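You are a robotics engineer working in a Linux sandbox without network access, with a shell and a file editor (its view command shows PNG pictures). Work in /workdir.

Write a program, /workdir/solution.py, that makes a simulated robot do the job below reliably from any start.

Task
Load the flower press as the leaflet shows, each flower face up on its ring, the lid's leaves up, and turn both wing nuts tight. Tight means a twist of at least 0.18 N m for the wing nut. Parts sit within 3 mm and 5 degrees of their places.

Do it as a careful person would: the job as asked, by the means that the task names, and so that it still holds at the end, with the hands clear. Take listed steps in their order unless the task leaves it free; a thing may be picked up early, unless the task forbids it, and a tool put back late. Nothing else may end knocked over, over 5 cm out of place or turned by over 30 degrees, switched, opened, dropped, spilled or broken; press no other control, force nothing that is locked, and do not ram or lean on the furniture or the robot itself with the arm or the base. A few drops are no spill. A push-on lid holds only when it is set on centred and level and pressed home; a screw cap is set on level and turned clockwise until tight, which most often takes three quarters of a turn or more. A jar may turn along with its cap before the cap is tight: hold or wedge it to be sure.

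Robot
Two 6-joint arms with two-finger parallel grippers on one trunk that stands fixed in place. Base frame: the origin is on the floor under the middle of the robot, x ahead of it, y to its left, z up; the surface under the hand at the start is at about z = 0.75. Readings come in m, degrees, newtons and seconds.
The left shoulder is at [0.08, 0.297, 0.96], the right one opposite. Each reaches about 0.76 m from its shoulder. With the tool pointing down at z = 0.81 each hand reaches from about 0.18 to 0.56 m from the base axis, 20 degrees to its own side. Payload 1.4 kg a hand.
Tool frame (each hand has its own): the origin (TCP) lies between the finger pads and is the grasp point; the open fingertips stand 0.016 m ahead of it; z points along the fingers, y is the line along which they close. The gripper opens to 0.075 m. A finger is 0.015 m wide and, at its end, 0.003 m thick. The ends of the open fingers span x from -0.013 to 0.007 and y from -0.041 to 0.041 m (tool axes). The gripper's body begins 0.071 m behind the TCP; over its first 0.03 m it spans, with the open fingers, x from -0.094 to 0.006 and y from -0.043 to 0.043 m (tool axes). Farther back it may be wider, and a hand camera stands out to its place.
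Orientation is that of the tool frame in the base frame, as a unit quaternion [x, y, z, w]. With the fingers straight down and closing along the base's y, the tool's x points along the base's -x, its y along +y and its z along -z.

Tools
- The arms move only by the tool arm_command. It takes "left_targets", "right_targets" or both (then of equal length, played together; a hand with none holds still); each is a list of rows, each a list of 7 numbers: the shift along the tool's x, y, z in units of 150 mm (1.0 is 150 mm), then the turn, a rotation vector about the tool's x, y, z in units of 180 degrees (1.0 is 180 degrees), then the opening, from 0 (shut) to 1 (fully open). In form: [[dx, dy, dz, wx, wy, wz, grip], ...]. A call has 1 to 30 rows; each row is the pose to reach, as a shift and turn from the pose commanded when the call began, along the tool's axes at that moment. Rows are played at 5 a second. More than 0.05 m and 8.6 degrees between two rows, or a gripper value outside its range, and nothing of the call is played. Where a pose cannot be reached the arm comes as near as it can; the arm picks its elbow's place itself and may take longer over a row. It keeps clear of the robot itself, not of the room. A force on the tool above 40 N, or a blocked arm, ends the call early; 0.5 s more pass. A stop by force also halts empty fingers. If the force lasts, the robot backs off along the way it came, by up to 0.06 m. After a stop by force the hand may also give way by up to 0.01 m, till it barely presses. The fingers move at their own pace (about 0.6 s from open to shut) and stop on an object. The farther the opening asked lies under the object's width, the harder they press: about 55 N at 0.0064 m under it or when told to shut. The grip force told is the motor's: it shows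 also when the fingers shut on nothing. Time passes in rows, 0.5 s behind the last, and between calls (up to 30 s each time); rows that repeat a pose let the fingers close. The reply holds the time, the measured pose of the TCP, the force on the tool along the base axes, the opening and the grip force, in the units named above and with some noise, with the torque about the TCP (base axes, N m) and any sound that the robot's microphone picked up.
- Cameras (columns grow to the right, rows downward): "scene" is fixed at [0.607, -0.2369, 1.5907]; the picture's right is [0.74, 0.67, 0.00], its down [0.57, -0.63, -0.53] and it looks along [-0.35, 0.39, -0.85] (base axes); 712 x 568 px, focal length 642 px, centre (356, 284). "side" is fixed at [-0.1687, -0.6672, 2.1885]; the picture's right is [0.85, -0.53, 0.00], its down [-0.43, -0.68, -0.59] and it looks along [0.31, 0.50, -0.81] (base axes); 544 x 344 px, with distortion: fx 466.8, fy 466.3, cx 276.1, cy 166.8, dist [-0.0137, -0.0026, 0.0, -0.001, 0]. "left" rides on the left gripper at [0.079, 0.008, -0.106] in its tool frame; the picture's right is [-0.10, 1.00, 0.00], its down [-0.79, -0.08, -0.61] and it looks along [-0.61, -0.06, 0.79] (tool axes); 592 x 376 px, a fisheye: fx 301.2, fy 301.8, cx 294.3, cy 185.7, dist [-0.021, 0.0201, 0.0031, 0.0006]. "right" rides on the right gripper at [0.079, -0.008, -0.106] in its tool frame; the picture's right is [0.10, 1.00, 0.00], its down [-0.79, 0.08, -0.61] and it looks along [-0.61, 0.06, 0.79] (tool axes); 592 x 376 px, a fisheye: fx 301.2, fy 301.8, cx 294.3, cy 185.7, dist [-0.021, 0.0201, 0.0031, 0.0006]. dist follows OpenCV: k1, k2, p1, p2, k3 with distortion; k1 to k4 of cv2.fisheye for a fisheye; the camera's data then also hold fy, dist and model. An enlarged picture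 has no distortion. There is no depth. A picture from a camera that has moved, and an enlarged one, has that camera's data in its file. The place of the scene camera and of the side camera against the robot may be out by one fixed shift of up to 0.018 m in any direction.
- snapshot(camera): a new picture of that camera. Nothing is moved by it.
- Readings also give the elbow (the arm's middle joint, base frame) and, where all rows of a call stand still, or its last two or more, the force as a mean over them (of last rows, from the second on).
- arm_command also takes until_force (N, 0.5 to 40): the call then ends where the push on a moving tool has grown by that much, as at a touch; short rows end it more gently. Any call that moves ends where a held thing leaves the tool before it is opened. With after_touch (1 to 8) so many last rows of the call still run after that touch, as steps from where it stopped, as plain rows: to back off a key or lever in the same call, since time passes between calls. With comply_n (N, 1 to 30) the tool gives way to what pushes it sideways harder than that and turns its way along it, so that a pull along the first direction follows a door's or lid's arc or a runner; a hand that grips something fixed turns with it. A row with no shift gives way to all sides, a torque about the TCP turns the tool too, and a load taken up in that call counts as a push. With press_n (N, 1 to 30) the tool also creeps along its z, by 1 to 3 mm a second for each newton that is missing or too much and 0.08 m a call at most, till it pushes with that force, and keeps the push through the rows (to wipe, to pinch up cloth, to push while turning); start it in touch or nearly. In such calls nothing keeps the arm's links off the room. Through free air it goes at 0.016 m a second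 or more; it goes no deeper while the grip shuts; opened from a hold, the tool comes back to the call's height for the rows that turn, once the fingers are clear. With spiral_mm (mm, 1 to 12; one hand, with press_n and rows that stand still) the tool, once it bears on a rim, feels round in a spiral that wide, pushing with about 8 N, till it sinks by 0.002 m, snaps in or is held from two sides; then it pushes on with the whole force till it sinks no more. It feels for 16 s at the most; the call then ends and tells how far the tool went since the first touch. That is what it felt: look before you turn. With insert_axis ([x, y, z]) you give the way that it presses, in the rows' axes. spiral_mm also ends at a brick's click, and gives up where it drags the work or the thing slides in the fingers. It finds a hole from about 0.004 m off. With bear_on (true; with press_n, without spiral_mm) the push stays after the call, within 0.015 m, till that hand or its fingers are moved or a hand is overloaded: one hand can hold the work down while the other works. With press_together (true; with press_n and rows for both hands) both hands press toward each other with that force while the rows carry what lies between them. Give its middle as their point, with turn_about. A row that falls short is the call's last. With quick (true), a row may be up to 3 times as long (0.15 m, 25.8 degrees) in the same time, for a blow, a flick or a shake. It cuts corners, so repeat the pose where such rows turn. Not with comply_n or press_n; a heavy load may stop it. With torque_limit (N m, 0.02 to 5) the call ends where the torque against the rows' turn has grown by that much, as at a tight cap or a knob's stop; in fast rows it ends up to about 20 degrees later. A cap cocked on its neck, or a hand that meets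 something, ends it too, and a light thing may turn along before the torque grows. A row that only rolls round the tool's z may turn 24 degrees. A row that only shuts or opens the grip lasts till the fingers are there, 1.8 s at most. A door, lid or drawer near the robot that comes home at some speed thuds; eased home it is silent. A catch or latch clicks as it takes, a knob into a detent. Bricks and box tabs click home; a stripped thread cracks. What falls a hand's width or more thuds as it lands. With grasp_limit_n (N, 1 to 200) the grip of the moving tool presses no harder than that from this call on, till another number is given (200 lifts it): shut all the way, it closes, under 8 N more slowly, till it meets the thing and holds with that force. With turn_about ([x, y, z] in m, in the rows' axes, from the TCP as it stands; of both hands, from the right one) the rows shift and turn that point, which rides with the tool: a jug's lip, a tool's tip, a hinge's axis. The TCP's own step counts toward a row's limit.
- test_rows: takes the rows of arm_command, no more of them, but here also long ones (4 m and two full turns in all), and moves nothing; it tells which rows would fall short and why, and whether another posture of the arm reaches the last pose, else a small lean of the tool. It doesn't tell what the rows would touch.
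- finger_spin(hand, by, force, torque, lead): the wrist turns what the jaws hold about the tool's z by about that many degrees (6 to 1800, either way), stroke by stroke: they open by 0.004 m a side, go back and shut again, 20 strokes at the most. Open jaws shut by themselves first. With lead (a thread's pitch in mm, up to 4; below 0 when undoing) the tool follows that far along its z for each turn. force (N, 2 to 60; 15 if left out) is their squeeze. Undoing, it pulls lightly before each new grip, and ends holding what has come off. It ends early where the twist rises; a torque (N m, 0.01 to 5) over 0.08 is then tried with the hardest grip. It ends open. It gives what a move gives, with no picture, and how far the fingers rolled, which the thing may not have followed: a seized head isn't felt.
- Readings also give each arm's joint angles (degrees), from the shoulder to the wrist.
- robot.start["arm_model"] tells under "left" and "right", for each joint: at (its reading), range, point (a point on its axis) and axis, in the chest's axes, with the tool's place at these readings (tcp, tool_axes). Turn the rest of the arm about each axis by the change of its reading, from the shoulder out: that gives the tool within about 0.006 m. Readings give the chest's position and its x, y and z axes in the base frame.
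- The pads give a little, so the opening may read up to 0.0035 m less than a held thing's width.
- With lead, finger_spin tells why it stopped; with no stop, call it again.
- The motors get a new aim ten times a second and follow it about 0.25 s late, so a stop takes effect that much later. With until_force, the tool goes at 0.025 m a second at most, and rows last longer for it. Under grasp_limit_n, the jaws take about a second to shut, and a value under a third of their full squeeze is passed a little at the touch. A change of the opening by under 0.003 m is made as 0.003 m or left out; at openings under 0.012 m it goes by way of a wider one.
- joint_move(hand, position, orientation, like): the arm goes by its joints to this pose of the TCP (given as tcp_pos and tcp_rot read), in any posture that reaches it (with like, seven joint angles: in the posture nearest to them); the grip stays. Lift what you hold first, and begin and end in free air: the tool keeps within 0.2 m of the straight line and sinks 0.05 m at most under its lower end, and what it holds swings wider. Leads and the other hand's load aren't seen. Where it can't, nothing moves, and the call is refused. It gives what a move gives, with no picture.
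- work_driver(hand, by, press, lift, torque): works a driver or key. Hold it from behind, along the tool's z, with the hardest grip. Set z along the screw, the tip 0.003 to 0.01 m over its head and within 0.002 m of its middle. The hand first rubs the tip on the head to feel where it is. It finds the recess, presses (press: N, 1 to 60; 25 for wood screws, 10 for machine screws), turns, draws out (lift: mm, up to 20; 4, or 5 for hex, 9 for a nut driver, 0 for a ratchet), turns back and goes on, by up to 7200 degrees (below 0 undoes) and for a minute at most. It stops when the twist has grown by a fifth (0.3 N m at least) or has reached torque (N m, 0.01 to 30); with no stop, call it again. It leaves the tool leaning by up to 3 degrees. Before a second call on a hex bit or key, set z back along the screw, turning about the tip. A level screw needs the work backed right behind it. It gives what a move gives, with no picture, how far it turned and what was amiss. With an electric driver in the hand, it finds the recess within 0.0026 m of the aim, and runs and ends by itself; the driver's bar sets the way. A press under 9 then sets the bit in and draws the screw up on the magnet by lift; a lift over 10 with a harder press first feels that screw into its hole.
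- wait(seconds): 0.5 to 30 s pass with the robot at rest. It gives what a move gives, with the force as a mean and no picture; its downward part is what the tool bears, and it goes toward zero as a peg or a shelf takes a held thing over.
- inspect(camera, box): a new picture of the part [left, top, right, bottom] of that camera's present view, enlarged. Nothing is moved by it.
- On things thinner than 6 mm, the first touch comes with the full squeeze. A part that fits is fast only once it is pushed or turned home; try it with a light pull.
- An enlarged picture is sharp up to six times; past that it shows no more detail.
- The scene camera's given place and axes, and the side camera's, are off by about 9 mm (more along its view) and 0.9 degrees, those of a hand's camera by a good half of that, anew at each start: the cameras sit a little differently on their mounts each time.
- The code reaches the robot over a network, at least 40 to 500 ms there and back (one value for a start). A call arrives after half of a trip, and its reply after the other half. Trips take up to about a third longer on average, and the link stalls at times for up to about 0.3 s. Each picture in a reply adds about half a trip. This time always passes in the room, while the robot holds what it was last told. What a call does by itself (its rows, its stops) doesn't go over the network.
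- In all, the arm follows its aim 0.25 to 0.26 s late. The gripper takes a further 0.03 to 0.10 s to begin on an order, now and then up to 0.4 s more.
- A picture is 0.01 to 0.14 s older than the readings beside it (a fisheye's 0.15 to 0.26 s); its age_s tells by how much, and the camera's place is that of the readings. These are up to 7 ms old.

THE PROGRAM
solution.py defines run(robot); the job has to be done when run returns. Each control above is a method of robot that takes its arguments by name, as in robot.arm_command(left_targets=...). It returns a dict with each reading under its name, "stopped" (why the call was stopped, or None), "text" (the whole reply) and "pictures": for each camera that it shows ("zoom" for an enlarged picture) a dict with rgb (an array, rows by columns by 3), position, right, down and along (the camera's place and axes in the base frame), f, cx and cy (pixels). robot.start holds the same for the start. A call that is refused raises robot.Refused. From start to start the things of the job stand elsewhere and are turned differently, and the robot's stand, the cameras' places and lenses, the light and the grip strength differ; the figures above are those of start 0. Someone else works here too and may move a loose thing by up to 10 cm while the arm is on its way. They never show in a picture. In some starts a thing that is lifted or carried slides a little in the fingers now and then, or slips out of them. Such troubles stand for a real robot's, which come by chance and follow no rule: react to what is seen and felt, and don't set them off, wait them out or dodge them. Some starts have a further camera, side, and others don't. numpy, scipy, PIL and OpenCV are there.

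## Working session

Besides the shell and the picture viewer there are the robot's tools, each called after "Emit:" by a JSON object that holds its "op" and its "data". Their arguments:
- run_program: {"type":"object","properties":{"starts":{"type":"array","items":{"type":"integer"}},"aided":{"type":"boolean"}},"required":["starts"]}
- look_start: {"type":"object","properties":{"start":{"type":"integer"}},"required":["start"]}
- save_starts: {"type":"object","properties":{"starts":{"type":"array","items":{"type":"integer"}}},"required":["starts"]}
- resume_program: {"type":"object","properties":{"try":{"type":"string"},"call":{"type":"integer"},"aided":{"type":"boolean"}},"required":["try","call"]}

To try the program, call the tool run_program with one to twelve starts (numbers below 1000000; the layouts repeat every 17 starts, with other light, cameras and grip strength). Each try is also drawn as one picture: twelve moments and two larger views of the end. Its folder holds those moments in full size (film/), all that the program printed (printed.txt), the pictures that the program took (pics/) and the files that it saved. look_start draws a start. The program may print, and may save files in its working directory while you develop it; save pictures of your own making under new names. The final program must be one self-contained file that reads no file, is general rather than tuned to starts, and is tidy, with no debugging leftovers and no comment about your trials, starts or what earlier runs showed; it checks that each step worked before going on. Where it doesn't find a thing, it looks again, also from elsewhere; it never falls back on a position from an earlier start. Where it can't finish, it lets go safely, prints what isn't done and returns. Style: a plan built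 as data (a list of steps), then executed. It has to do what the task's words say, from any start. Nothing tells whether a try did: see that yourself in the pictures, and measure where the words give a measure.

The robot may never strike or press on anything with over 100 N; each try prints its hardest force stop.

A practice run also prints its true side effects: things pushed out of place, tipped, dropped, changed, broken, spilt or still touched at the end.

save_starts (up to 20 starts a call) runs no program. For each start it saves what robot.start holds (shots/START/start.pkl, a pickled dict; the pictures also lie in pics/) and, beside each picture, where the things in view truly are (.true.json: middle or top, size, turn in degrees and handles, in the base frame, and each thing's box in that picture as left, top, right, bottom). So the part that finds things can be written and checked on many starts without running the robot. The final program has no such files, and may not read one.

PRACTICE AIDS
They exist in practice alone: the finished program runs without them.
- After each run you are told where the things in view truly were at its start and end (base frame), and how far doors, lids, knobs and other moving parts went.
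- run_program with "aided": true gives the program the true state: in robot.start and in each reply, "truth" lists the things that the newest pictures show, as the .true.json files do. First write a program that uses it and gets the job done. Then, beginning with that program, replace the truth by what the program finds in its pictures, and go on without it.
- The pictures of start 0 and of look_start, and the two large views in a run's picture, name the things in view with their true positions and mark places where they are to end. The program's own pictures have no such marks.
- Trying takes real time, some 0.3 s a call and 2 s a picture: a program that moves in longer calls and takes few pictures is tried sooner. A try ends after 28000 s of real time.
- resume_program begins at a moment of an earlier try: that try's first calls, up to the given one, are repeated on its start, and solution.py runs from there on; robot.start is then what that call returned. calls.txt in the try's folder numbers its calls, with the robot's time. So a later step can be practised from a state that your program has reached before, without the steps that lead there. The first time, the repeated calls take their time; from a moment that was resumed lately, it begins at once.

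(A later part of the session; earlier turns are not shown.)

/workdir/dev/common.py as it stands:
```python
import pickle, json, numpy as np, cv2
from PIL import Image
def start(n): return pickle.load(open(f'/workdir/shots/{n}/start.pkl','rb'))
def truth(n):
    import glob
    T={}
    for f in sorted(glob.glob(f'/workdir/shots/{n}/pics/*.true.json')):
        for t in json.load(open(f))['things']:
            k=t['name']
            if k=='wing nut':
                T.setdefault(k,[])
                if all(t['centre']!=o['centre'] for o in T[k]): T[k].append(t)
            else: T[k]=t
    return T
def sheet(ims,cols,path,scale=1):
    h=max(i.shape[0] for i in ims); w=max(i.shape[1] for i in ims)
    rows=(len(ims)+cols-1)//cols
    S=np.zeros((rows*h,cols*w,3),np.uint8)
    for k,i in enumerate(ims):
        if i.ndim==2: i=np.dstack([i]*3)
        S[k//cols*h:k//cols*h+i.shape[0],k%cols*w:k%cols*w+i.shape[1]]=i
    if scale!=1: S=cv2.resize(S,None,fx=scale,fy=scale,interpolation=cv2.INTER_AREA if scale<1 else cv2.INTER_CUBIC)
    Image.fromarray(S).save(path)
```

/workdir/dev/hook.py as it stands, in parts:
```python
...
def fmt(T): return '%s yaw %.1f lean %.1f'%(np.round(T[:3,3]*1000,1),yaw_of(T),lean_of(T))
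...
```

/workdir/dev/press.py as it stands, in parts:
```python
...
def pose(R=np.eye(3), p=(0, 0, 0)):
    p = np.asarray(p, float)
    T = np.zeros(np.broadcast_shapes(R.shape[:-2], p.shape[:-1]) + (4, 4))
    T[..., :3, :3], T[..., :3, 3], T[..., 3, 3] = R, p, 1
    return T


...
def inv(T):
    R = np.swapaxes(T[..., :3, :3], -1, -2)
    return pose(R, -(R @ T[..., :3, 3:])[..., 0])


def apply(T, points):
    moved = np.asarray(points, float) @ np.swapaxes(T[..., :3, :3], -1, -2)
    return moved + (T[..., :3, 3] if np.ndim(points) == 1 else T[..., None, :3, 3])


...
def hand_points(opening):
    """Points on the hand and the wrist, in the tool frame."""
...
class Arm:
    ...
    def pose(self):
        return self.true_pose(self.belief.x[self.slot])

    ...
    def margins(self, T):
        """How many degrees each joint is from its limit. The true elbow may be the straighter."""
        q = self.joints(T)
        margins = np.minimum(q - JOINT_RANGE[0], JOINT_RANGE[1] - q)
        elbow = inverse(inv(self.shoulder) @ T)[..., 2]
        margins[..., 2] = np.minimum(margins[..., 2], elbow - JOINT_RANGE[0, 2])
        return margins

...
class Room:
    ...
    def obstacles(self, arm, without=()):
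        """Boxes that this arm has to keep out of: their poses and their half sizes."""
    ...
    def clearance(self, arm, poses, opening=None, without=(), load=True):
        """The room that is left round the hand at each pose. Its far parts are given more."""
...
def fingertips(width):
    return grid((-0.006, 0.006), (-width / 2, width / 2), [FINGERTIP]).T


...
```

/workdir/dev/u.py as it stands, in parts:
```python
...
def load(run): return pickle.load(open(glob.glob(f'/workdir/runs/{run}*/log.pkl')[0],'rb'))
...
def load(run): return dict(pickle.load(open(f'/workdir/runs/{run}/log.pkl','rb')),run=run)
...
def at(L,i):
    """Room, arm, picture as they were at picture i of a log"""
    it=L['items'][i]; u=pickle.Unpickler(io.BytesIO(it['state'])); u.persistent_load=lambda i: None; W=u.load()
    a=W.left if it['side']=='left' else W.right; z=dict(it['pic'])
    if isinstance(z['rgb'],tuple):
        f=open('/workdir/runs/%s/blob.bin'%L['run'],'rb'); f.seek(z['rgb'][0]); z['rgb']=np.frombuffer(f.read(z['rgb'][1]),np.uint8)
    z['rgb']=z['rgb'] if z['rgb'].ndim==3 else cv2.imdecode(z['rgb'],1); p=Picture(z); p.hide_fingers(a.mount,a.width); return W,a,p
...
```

View /workdir/v/a.png

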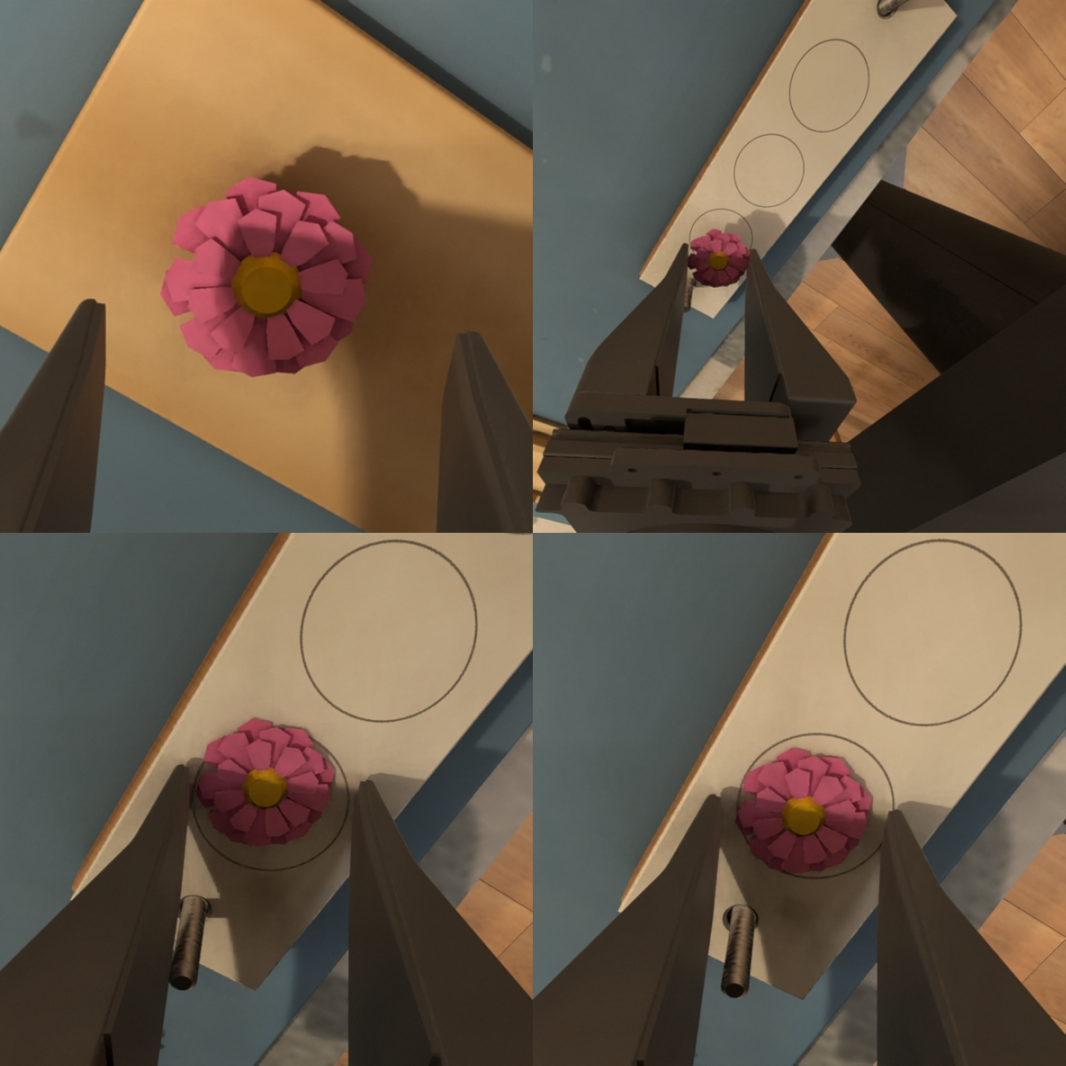

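```bash
cd /workdir && for n in 69 80 81 83; do echo == $n; awk '/MARK 4/,/MARK 7/' runs/036_start$n/trace.txt | grep -a "settle\|ring \|load " | cut -c1-200 | head -24; done
```

```text
== 69
   settle (0.0015,) [[2.1, -0.7, 4.3], [0.2, 0.4, 3.0]] [ 0.2  -0.42  0.04] F [-0.7 -0.2  0. ]
   settle (0.002,) [[-0.9, -0.2, -2.5], [-1.6, 0.1, -1.2]] [ 0.09  0.37 -0.03] F [ 1.7 -0.4  0.4]
   load pink flower w 29.4 [-1.56 -0.55  0.   -0.   -0.   -0.  ]
   settle (0.0015,) [[-0.4, -0.4, -1.4]] [-0.1   0.17  0.04] F [ 1.3 -0.1  0.5]
   settle (0.0006,) [[1.3, -0.0, 1.2], [-0.8, 1.9, 1.2], [-0.0, -0.7, -0.7]] [-0.07  0.01 -0.13] F [ 0.  -0.1 -0.8]
pic 20 call 82 t 165.8 right see_on_ring ring
      ring pink r seen [-0.5 -0. ] true [-0.9 -1. ] seat vs base [-0.3  0.1  0.3] tips 6.7 view [0.48 0.14]
   settle (0.0015,) [[-0.9, -0.7, -1.3]] [-0.06  0.18  0.01] F [ 0.9 -0.4  1.3]
   settle (0.002,) [[0.9, 0.1, 1.0]] [-0.07 -0.08  0.  ] F [-0.4  0.8 -0.1]
   load yellow flower w 29.4 [-0.46 -0.06  0.    0.   -0.   -0.  ]
   settle (0.0015,) [[-0.3, 0.5, -0.1]] [0.13 0.1  0.39] F [0.2 0.2 1.1]
   settle (0.0006,) [[0.8, 0.2, 0.5], [-1.0, 0.6, 0.3], [0.3, -0.1, 0.3]] [ 0.09 -0.   -0.03] F [-0.6 -1.  -0.2]
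pic 23 call 97 t 192.2 right see_on_ring ring
      ring yell r seen [-0.8 -1.3] true [-1. -1.] seat vs base [ 0.4  0.7 -0.6] tips 1.1 view [-0.45 -0.29]
   settle (0.002,) [] [0. 0. 0.] F [ 0.7 -1.2  0.4]
   settle (0.0006,) [[-1.6, -1.5, -1.9], [0.3, 1.0, 1.3], [-0.1, 0.3, 0.4]] [ 0.06 -0.16 -0.01] F [-0.7 -0.4  0.8]
pic 24 call 104 t 201.3 right see_on_ring ring
      ring yell r seen [-1.1 -0.8] true [-1. -1.] seat vs base [ 0.9  1.  -0.7] tips 4.7 view [-0.45 -0.27]
   settle (0.002,) [[0.1, -0.3, -0.6]] [-0.06  0.16  0.32] F [ 0.8 -0.5  0. ]
   settle (0.0006,) [[-0.5, 0.4, -1.0]] [0.02 0.25 0.16] F [0.2 0.6 0.1]
pic 25 call 110 t 209.1 right see_on_ring ring
      ring yell r seen [-0.7 -0.4] true [0. 0.] seat vs base [ 2.   1.8 -0.5] tips 3.6 view [-0.45 -0.28]
   settle (0.0015,) [[0.3, -0.1, -0.3]] [-0.17  0.06 -0.12] F [ 0.  -0.4  0.9]
   settle (0.002,) [[-0.5, -0.3, -0.2]] [-0.08  0.   -0.12] F [0.2 0.1 0.2]
== 80
   settle (0.0015,) [[0.1, 0.9, 1.5]] [-0.02  0.08  0.4 ] F [0.6 0.3 0. ]
   settle (0.002,) [[0.9, -0.4, 0.3]] [ 0.08  0.01 -0.24] F [-2.6 -0.3 -0.3]
   load pink flower w 29.3 [-0.4   0.08  0.   -0.    0.    0.  ]
   settle (0.0015,) [[0.7, 2.3, 3.5], [-0.2, -1.7, 1.3]] [-0.14  0.27  0.07] F [-0.2 -0.5  0.4]
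   settle (0.0006,) [[0.4, 1.6, 1.4], [0.9, -0.5, 0.5], [-0.4, 1.7, 0.3], [-0.1, -2.5, 0.7], [1.3, 3.1, 0.6], [0.2, -0.2, -1.0]] [-0.1  -0.06 -0.26] F [-0.7 -1.  -0.5]
pic 22 call 92 t 191.7 right see_on_ring ring
      ring pink r seen [-0.8 -0.1] true [-0.9  0. ] seat vs base [0.6 0.  0.4] tips 2.5 view [0.51 0.15]
   settle (0.0015,) [[-0.4, 1.0, 1.6]] [0.05 0.15 0.13] F [0.1 0.7 0.9]
   settle (0.002,) [[0.3, -1.0, 0.3]] [-0.14  0.26 -0.38] F [-0.2  0.   0.2]
   load yellow flower w 29.6 [ 0.78  0.08  0.    0.    0.   -0.  ]
   settle (0.0015,) [[0.0, 0.3, 1.5]] [0.37 0.05 0.02] F [0.1 0.5 0.3]
   settle (0.0006,) [[0.0, 1.4, 1.4], [0.6, -0.1, 0.4]] [ 0.16 -0.09 -0.07] F [-0.7 -0.3  0.3]
pic 25 call 106 t 219.2 right see_on_ring ring
      ring yell r seen [-0.6 -1.5] true [ 0. -1.] seat vs base [0.6 0.6 0.2] tips 1.7 view [-0.47 -0.29]
   settle (0.002,) [] [0. 0. 0.] F [0.4 0.2 0.2]
   settle (0.0006,) [[-0.2, -2.0, -1.6], [1.2, 1.6, 2.1], [-1.3, -1.6, -2.1], [-1.3, -0.3, 0.2], [2.2, 1.3, 2.2], [0.0, 0.6, -0.8]] [ 0.19 -0.12  0.25] F [ 0.   0.6 -0.2]
pic 26 call 116 t 234.8 right see_on_ring ring
      ring yell r seen [-0.6 -0.8] true [ 0. -1.] seat vs base [1.8 1.6 0.2] tips 6.6 view [-0.46 -0.28]
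   settle (0.0015,) [[-0.7, -1.0, -1.4]] [ 0.17  0.05 -0.16] F [ 1.4 -0.3  0.4]
   settle (0.002,) [[-2.0, 0.3, 0.7]] [-0.17  0.36 -0.06] F [0.5 0.5 0.5]
   load purple flower w 29.6 [-0.28 -0.31  0.    0.   -0.    0.  ]
   settle (0.0015,) [[0.7, 1.0, 1.1]] [ 0.12 -0.08  0.2 ] F [ 1.2  0.8 -0.2]
   settle (0.0006,) [[0.2, 0.2, 0.7]] [ 0.21 -0.14  0.1 ] F [-0.4 -0.2  1.6]
pic 29 call 129 t 259.0 right see_on_ring ring
== 81
   settle (0.0015,) [[0.9, 0.2, 1.5]] [ 0.07 -0.17  0.07] F [0.1 0.4 0.8]
   settle (0.002,) [[0.2, -0.2, -0.4]] [-0.13  0.13  0.08] F [0.6 0.1 1.5]
   load pink flower w 29.6 [-0.6  0.   0.  -0.  -0.  -0. ]
   settle (0.0015,) [[0.5, 1.2, 1.6]] [ 0.22 -0.12  0.07] F [-2.2 -0.6  0.6]
   settle (0.0006,) [[1.6, -0.3, -0.5], [0.0, 1.6, -0.2], [1.2, -0.1, -0.4], [0.1, 1.3, -0.6], [1.0, 0.1, -0.6], [0.2, 1.3, -0.5], [-1.5, -1.2, -0.6], [-1.0, -1.2, -0.1], [-1.1, -0.1, -0.6]] [-0.02 -0
pic 21 call 78 t 160.6 right see_on_ring ring
      ring pink r seen [0.8 0.2] true [0.1 0. ] seat vs base [-0.5 -1.   0.2] tips 0.4 view [0.54 0.2 ]
   settle (0.0015,) [[0.8, -0.2, 0.7]] [-0.11  0.19  0.18] F [0.2 0.4 1.3]
   settle (0.002,) [[-0.4, 0.2, 0.2]] [-0.07  0.03 -0.08] F [ 0.1 -0.1 -0.3]
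   load yellow flower w 29.3 [ 0.38  0.12  0.   -0.    0.   -0.  ]
   settle (0.0015,) [[0.1, 1.1, 0.3]] [0.13 0.03 0.27] F [-0.1  1.4  0.8]
   settle (0.0006,) [[1.1, 0.1, 1.2], [-0.8, 0.9, 1.3], [0.4, -0.0, 0.1]] [0.19 0.13 0.01] F [ 0.7  0.4 -0.1]
pic 30 call 107 t 221.7 right see_on_ring ring
      ring yell r seen [0.4 1.4] true [0. 1.] seat vs base [ 0.2 -0.3  0.9] tips 1.0 view [0.46 0.34]
   settle (0.002,) [] [0. 0. 0.] F [ 0.2 -0.1  0.1]
   settle (0.0006,) [[-1.3, -0.8, -0.4], [-1.6, 0.3, 0.2], [1.2, -0.2, -0.5], [0.2, -0.1, 0.4]] [ 0.02  0.25 -0.16] F [1.8 0.  0.3]
pic 31 call 115 t 233.2 right see_on_ring ring
      ring yell r seen [0.1 0.7] true [0. 1.] seat vs base [-0.3 -1.   0.7] tips 4.7 view [0.45 0.33]
   settle (0.0015,) [[1.4, 0.9, 1.3]] [-0.09 -0.33 -0.09] F [ 0.2  0.4 -0.5]
   settle (0.002,) [[-0.4, -0.9, 0.7]] [ 0.03 -0.12  0.17] F [ 0.8 -0.3  0.2]
   load purple flower w 29.3 [ 0.55  0.46  0.   -0.   -0.    0.  ]
   settle (0.0015,) [[0.0, 1.2, 0.8]] [ 0.15 -0.1   0.28] F [0.6 1.  0. ]
   settle (0.0006,) [[2.9, -0.0, 1.6], [-1.5, -0.3, -0.6], [0.8, 1.2, 1.2], [1.7, -0.0, 0.7], [-2.6, -1.0, -0.0], [1.7, -0.2, 0.9], [-0.6, 0.4, -0.0]] [-0.04  0.01 -0.13] F [ 0.4  0.6 -0.5]
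pic 34 call 134 t 266.3 right see_on_ring ring
== 83
   settle (0.0015,) [[0.6, 0.7, -0.3]] [-0.19 -0.16  0.19] F [-1.5 -0.2  0.6]
   settle (0.002,) [[-0.5, -1.1, 0.4]] [ 0.08 -0.21 -0.32] F [-1.6 -1.7  0.1]
   load pink flower w 29.6 [-0.65 -0.55  0.    0.    0.   -0.  ]
   settle (0.0015,) [[-1.6, 1.4, -1.3], [-0.5, 1.0, -1.5]] [ 0.41 -0.05  0.14] F [-1.1 -0.1  0. ]
   settle (0.0006,) [[-1.4, 0.0, -0.9], [-1.0, -0.4, -0.9], [-1.6, -0.5, -0.8], [-1.1, -0.1, -0.6], [-0.3, -0.6, -0.7]] [ 0.01 -0.07 -0.03] F [-1.1 -1.  -0.2]
pic 34 call 117 t 262.3 right see_on_ring ring
      ring pink r seen [0.5 2.4] true [0.1 2. ] seat vs base [-1.4 -2.2 -0. ] tips 0.9 view [0.33 0.24]
   settle (0.002,) [] [0. 0. 0.] F [0.  0.9 0.6]
   settle (0.0006,) [[-0.4, -0.0, -1.9], [-1.1, 1.0, -0.7], [-0.3, 0.7, 1.4]] [ 0.2  -0.12 -0.14] F [-0.8 -1.  -0.5]
pic 35 call 124 t 271.6 right see_on_ring ring
      ring pink r seen [-0.4  2.4] true [-0.9  1.8] seat vs base [ 0.1 -4.1  0.2] tips 3.0 view [0.31 0.24]
   settle (0.002,) [[-0.0, -1.0, 0.3]] [ 0.1  -0.05  0.01] F [-1.2 -0.1  0.7]
   settle (0.0006,) [[-0.9, -0.3, -0.5], [0.2, -0.4, -0.7]] [-0.2  -0.09  0.17] F [ 0.7 -1.   0.5]
pic 36 call 131 t 281.2 right see_on_ring ring
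      ring pink r seen [-0.4  2. ] true [0.1 1.5] seat vs base [-0.  -6.   0.1] tips 4.7 view [0.31 0.23]
   settle (0.002,) [[0.8, 1.1, -0.1]] [ 0.1  -0.07 -0.09] F [ 0.2 -1.2  0. ]
   settle (0.0006,) [[-0.9, -0.8, -0.5], [0.1, -1.0, -0.6], [-0.2, 0.3, 0.3]] [ 0.1  -0.02  0.26] F [ 0.2 -0.4  0.8]
pic 37 call 139 t 292.0 right see_on_ring ring
   settle (0.0015,) [[-0.3, -1.6, 0.2]] [-0.07  0.01  0.18] F [-2.   0.9  0.1]
   load pink flower w 29.6 [-0.4  0.2  0.  -0.  -0.  -0. ]
   settle (0.0015,) [[-0.9, 0.2, -0.5]] [0.11 0.3  0.1 ] F [0.5 0.  0.2]
   settle (0.0006,) [[1.0, -0.5, 0.5], [-0.4, -0.5, 1.3]] [ 0.05  0.15 -0.15] F [ 0.  -1.4  0.1]
pic 41 call 157 t 324.6 left see_on_ring ring
      ring pink l seen [0.8 0. ] true [ 2.  -1.5] seat vs base [-0.9 -0.6 -1.4] tips 2.9 view [-0.29  0.43]
```

```bash
cd /workdir/dev && python - <<'EOF'
from u import *
import hook
L=load('036_start73'); W,a,p=at(L,29)
r=W.right; print(fmt(r.pose),r.held.name,r.opening,r.width,r.margins(r.pose),fmt(W.left.pose))
W.scan
print('clear',W.clearance(r,r.pose[None]))
for box,half in zip(*W.obstacles(r)):
    pts=hand_points(r.opening); local=abs(apply(inv(box)@r.pose,pts))-half; print(box[:3,3]*1000,half*1000,local.max(-1).min()*1000)
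EOF
rm -f trace.txt blob.bin; tail -14 ../runs/036_start73/calls.txt
```

```text
[ 241.1 -399.1  979.1] yaw 179.8 lean 179.4 yellow flower 0 0.0294 [86.13 73.39 61.28 13.04 86.27 98.48] [351.3 -12.4 897.9] yaw 135.0 lean 179.9
clear [0.1]
[455.65 134.83 647.  ] [1000. 1000.  100.] 216.48673140147582
[759.36 104.83 864.82] [ 50. 260. 150.] 398.7446259185311
[655.65 754.83 750.  ] [200. 200. 170.] 898.1373764001451
[  0.   0. 700.] [125. 500. 260.] 109.9681743268727
[455.65 134.83 751.46] [170.  350.    4.5] 207.46768359631983
[451.87 369.86 763.93] [135.  70.   8.] 634.6492617051936
[ 485.72 -134.23  758.99] [110.  35.   3.] 215.29557933615357
[ 410.77 -137.03  766.99] [8. 8. 7.] 234.06852214878558
[ 485.72 -134.23  766.99] [8. 8. 7.] 241.2129433857463
[ 560.66 -131.43  766.99] [8. 8. 7.] 247.91158643723344
[547.19 373.55 780.97] [95.   27.65  6.  ] 609.7244379172606
[452.34 370.05 777.48] [93.  26.9  2.5] 611.9749871794223
[334.4   54.62 782.81] [15. 15.  2.] 380.900547628958
[ 485.5  -134.54  781.  ] [15. 15.  2.] 234.0054311918272
[332.11 161.85 763.68] [17.  2.  9.] 419.88667923953017
[327.92 164.2  765.66] [6.  6.  4.5] 430.8866792395332
[478.63 233.2  763.91] [17.  2.  9.] 574.2811051438665
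[473.92 234.18 765.89] [6.  6.  4.5] 585.2811051438638
[356.28 -17.32 902.91] [13.   40.65 21.  ] 208.10088978578258
[372.52 -33.54 937.94] [36.   57.65 15.  ] 183.13921124137025
[384.51 -45.5  979.97] [53. 55. 28.] 174.4360645691987
[ 314.53   24.61 1017.82] [52. 25. 17.] 228.10088978578264
[ 395.07  -55.93 1087.99] [62.5 45.  80. ] 183.99940032345097
129 246.1 s arm_command
130 246.6 s inspect
131 250.4 s arm_command
132 251.9 s arm_command
133 254.4 s arm_command
134 255.8 s arm_command
135 257.9 s arm_command
136 259.3 s arm_command
137 261.5 s arm_command
138 263.0 s arm_command
139 265.0 s arm_command
140 266.5 s arm_command
141 268.5 s arm_command
142 270.0 s arm_command
```

View /workdir/runs/036_start73/film/11_270s.png

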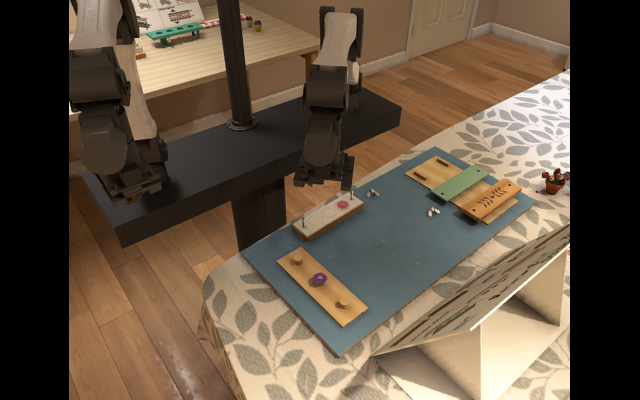

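```bash
cd /workdir/dev && python - <<'EOF'
from u import *
import hook
for n in (69,70,80,81):
  L=load('036_start%d'%n)
  for i,it in enumerate(L['items']):
    if it['tag']=='confirm':
        W,a,p=at(L,i)
        if isinstance(a.held,Flower):
            f=a.held; tips=apply(inv(a.hold),fingertips(a.width))[:,2]*1000+4
            W0,a0,_=at(L,i-1); f0=[x for x in W0.flowers if x.name==f.name][0]
            t=[x for x in it['truth'] if x['name'].startswith(f.name[:4])][0]
            print(n,i,f.name,'tips vs underside',tips.round(1),'z before %.1f at grasp %.1f'%(f0.pose[2,3]*1000,f.last_seen[2,3]*1000),'believed in hand',fmt(a.pose@a.hold),'true',t['centre'],t.get('tilt'),'base z %.1f'%(W.base.pose[2,3]*1000))
EOF
rm -f trace.txt blob.bin; cd ..; awk '/MARK 10/,0' runs/036_start80/trace.txt | cut -c1-700 | head -30
```

```text
69 19 pink flower tips vs underside [1.1 0.9 1.1 0.9] z before 783.0 at grasp 783.0 believed in hand [359.1  16.7 811.7] yaw 90.7 lean 0.3 true [0.36, 0.014, 0.81] 1 base z 775.0
69 22 yellow flower tips vs underside [-3.4 -3.6 -3.3 -3.5] z before 783.0 at grasp 783.0 believed in hand [360.5 -28.  812.3] yaw 90.7 lean 0.4 true [0.361, -0.03, 0.811] 2 base z 775.0
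69 27 purple flower tips vs underside [-3.2 -3.4 -3.2 -3.4] z before 783.0 at grasp 783.0 believed in hand [359.1 -72.8 812.2] yaw 90.3 lean 0.2 true [0.359, -0.074, 0.811] 2 base z 775.0
70 19 pink flower tips vs underside [-3.8 -4.  -3.8 -4. ] z before 783.0 at grasp 783.0 believed in hand [317.1 -41.8 813.2] yaw 90.1 lean 0.4 true [0.318, -0.041, 0.812] 1 base z 775.0
70 25 yellow flower tips vs underside [-2.7 -2.8 -2.7 -2.8] z before 783.0 at grasp 783.0 believed in hand [316.6   2.2 810.9] yaw 90.0 lean 0.4 true [0.316, 0.002, 0.81] 2 base z 774.9
70 30 purple flower tips vs underside [-2.5 -2.6 -2.4 -2.5] z before 783.0 at grasp 783.0 believed in hand [316.9  46.1 812.7] yaw 91.8 lean 0.4 true [0.317, 0.045, 0.812] 1 base z 774.9
80 21 pink flower tips vs underside [-1.7 -1.7 -1.6 -1.6] z before 783.0 at grasp 783.0 believed in hand [353.1  42.9 809.5] yaw 89.7 lean 0.3 true [0.353, 0.042, 0.809] 1 base z 775.0
80 24 yellow flower tips vs underside [-2. -2. -2. -2.] z before 783.0 at grasp 783.0 believed in hand [354.5  -0.1 813.9] yaw 89.9 lean 0.4 true [0.355, 0.001, 0.813] 1 base z 775.0
80 28 purple flower tips vs underside [-3.2 -3.2 -3.2 -3.1] z before 783.0 at grasp 783.0 believed in hand [352.2 -43.9 812.1] yaw 89.8 lean 0.4 true [0.353, -0.045, 0.811] 2 base z 775.1
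81 20 pink flower tips vs underside [-4.2 -4.3 -4.1 -4.2] z before 783.0 at grasp 783.0 believed in hand [430.4 -40.4 813.5] yaw 89.7 lean 0.4 true [0.431, -0.041, 0.812] 1 base z 775.5
81 29 yellow flower tips vs underside [-2.4 -2.4 -2.4 -2.5] z before 783.0 at grasp 783.0 believed in hand [430.5   5.1 812.3] yaw 89.9 lean 0.3 true [0.43, 0.005, 0.81] 1 base z 775.5
81 33 purple flower tips vs underside [-2.8 -2.8 -2.8 -2.8] z before 783.0 at grasp 783.0 believed in hand [430.9  49.4 814.7] yaw 90.0 lean 0.4 true [0.429, 0.05, 0.813] 2 base z 775.6
81 38 pink flower tips vs underside [1.2 1.2 1.2 1.2] z before 784.7 at grasp 784.7 believed in hand [432.7 -41.3 814.9] yaw 89.8 lean 0.3 true [0.432, -0.042, 0.812] 0 base z 775.7
MARK 10 call 190
   call 191 SHORT clock: 370.4
left_tcp_pos: [0.2208, 0.0011, 0.8256]
left_tcp_rot: [0.458, 0.884, 0.061, 0.069]
left_contact_force: [1.4, -1.9, 0.7]
left_ft_torque: [0.0, 0.05, 0.0]
left_grip_width: 0.0402
left_gripper_force: 0.1
left_joint angles: [65.5, 30.2, 0.0, 102.5, 45.3, 100.5, 10.6]
left_elbow: [0.1231, 0.161, 1.1881]
left hand out of reach, approached as far as the arm can: row 5 (row 5: the arm would meet the robot's body; short by 0.021 m and 0.0 degrees)
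right_tcp_pos: [0.2432, -0.4008, 0.9805]
right_tcp_rot: [0.001, 1.0, 0.004, 0.011]
right_contact_force: [0.8, 0.8, -0.2]
right_ft_torque: [0.01, 
t 370 c 191 Trouble (stand the left wing nut up): the left arm has fallen short of a pose. [9 min]
pic 47 call 195 t 379.2 left confirm take
   nut score 0.73 match 0.84 seen 1.00 [-0.58 -1.53 -1.02 -0.53 -0.09  0.67]
   surprise 1.4 
   call 196 SHORT clock: 381.8
left_tcp_pos: [0.2331, 0.0107, 0.7961]
left_tcp_rot: [0.992, 0.053, -0.113, -0.034]
left_contact_force: [-0.5, -1.0, 0.5]
left_ft_torque: [0.04, -0.02, 0.06]
left_grip_width: 0.0425
left_gripper_force: 0.1
left_joint angles: [61.0, 30.5, 0.0, 108.9, 49.9, 80.1, -113.6]
left_elbow: [0.1348, 0.1649, 1.188]
left hand out of reach, approached as far as the arm can: row 3 (row 3: the arm would meet the robot's body; short by 0.005 m and 1.0 degrees)
right_tcp_pos: [0.2432, -0.4009, 0.9806]
```

```bash
cd /workdir; awk '/MARK 10/,0' runs/036_start80/trace.txt | grep -a "SHORT\|left_tcp\|left_joint\|out of reach\|^pic" | cut -c1-200; cd dev; python - <<'EOF'
from u import *
import hook
L=load('036_start80'); W,a,p=at(L,len(L['items'])-1)
print([fmt(n.pose) for n in W.nuts if n.known], fmt(W.board.pose), a.shyness, fmt(a.pose), fmt(a.reading))
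EOF
rm -f trace.txt blob.bin
```

```text
   call 191 SHORT clock: 370.4
left_tcp_pos: [0.2208, 0.0011, 0.8256]
left_tcp_rot: [0.458, 0.884, 0.061, 0.069]
left_joint angles: [65.5, 30.2, 0.0, 102.5, 45.3, 100.5, 10.6]
left hand out of reach, approached as far as the arm can: row 5 (row 5: the arm would meet the robot's body; short by 0.021 m and 0.0 degrees)
pic 47 call 195 t 379.2 left confirm take
   call 196 SHORT clock: 381.8
left_tcp_pos: [0.2331, 0.0107, 0.7961]
left_tcp_rot: [0.992, 0.053, -0.113, -0.034]
left_joint angles: [61.0, 30.5, 0.0, 108.9, 49.9, 80.1, -113.6]
left hand out of reach, approached as far as the arm can: row 3 (row 3: the arm would meet the robot's body; short by 0.005 m and 1.0 degrees)
   call 199 SHORT clock: 389.0
left_tcp_pos: [0.2248, 0.029, 0.98]
left_tcp_rot: [0.991, 0.054, -0.115, -0.035]
left_joint angles: [60.6, 14.8, 0.0, 86.9, 87.8, 79.9, -113.9]
left hand out of reach, approached as far as the arm can: row 4 (row 4: joint 4, 6 at its end (1 is at the shoulder); short by 0.03 m and 0.0 degrees)
   call 202 SHORT clock: 396.5
left_tcp_pos: [0.1992, 0.0756, 0.9905]
left_tcp_rot: [0.991, 0.058, -0.114, -0.028]
left_joint angles: [60.4, 2.6, 0.0, 98.6, 87.6, 79.7, -113.8]
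left hand out of reach, approached as far as the arm can: row 1 (row 1: joint 4, 6 at its end (1 is at the shoulder); short by 0.01 m and 0.0 degrees)
   call 205 SHORT clock: 400.8
left_tcp_pos: [0.1885, 0.0934, 0.9942]
left_tcp_rot: [0.992, 0.058, -0.112, -0.023]
left_joint angles: [60.4, -2.5, 0.0, 102.8, 87.8, 79.6, -113.6]
left hand out of reach, approached as far as the arm can: row 1 (row 1: joint 4, 6 at its end (1 is at the shoulder); short by 0.014 m and 1.0 degrees)
   call 208 SHORT clock: 406.7
left_tcp_pos: [0.1887, 0.0934, 0.9943]
left_tcp_rot: [0.992, 0.058, -0.112, -0.023]
left_joint angles: [60.4, -2.5, 0.0, 102.8, 87.8, 79.7, -113.6]
left hand out of reach, approached as far as the arm can: row 1 (row 1: joint 4, 6 at its end (1 is at the shoulder); short by 0.015 m and 1.0 degrees)
   call 211 SHORT clock: 412.6
left_tcp_pos: [0.1895, 0.0938, 0.9941]
left_tcp_rot: [0.992, 0.06, -0.11, -0.023]
left_joint angles: [60.3, -2.5, 0.0, 102.8, 87.8, 79.8, -113.6]
left hand out of reach, approached as far as the arm can: row 1 (row 1: joint 4 at its end (1 is at the shoulder); short by 0.014 m and 1.0 degrees)
   call 214 SHORT clock: 418.3
left_tcp_pos: [0.1899, 0.0935, 0.9956]
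left_tcp_rot: [0.992, 0.059, -0.11, -0.02]
left_joint angles: [60.3, -2.8, 0.0, 102.7, 87.8, 79.8, -113.6]
left hand out of reach, approached as far as the arm can: row 1 (row 1: joint 4 at its end (1 is at the shoulder); short by 0.015 m and 1.0 degrees)
['[597.8  13.9 757.2] yaw -7.7 lean 90.0', '[236.8  22.3 764.6] yaw -41.8 lean 124.2'] [408.4  80.8 758.9] yaw 4.2 lean 0.0 0.01 [238.4  16.1 794. ] yaw 2.2 lean 164.6 [233.6  10.4 797.6] yaw 6.7 lean 166.6
```

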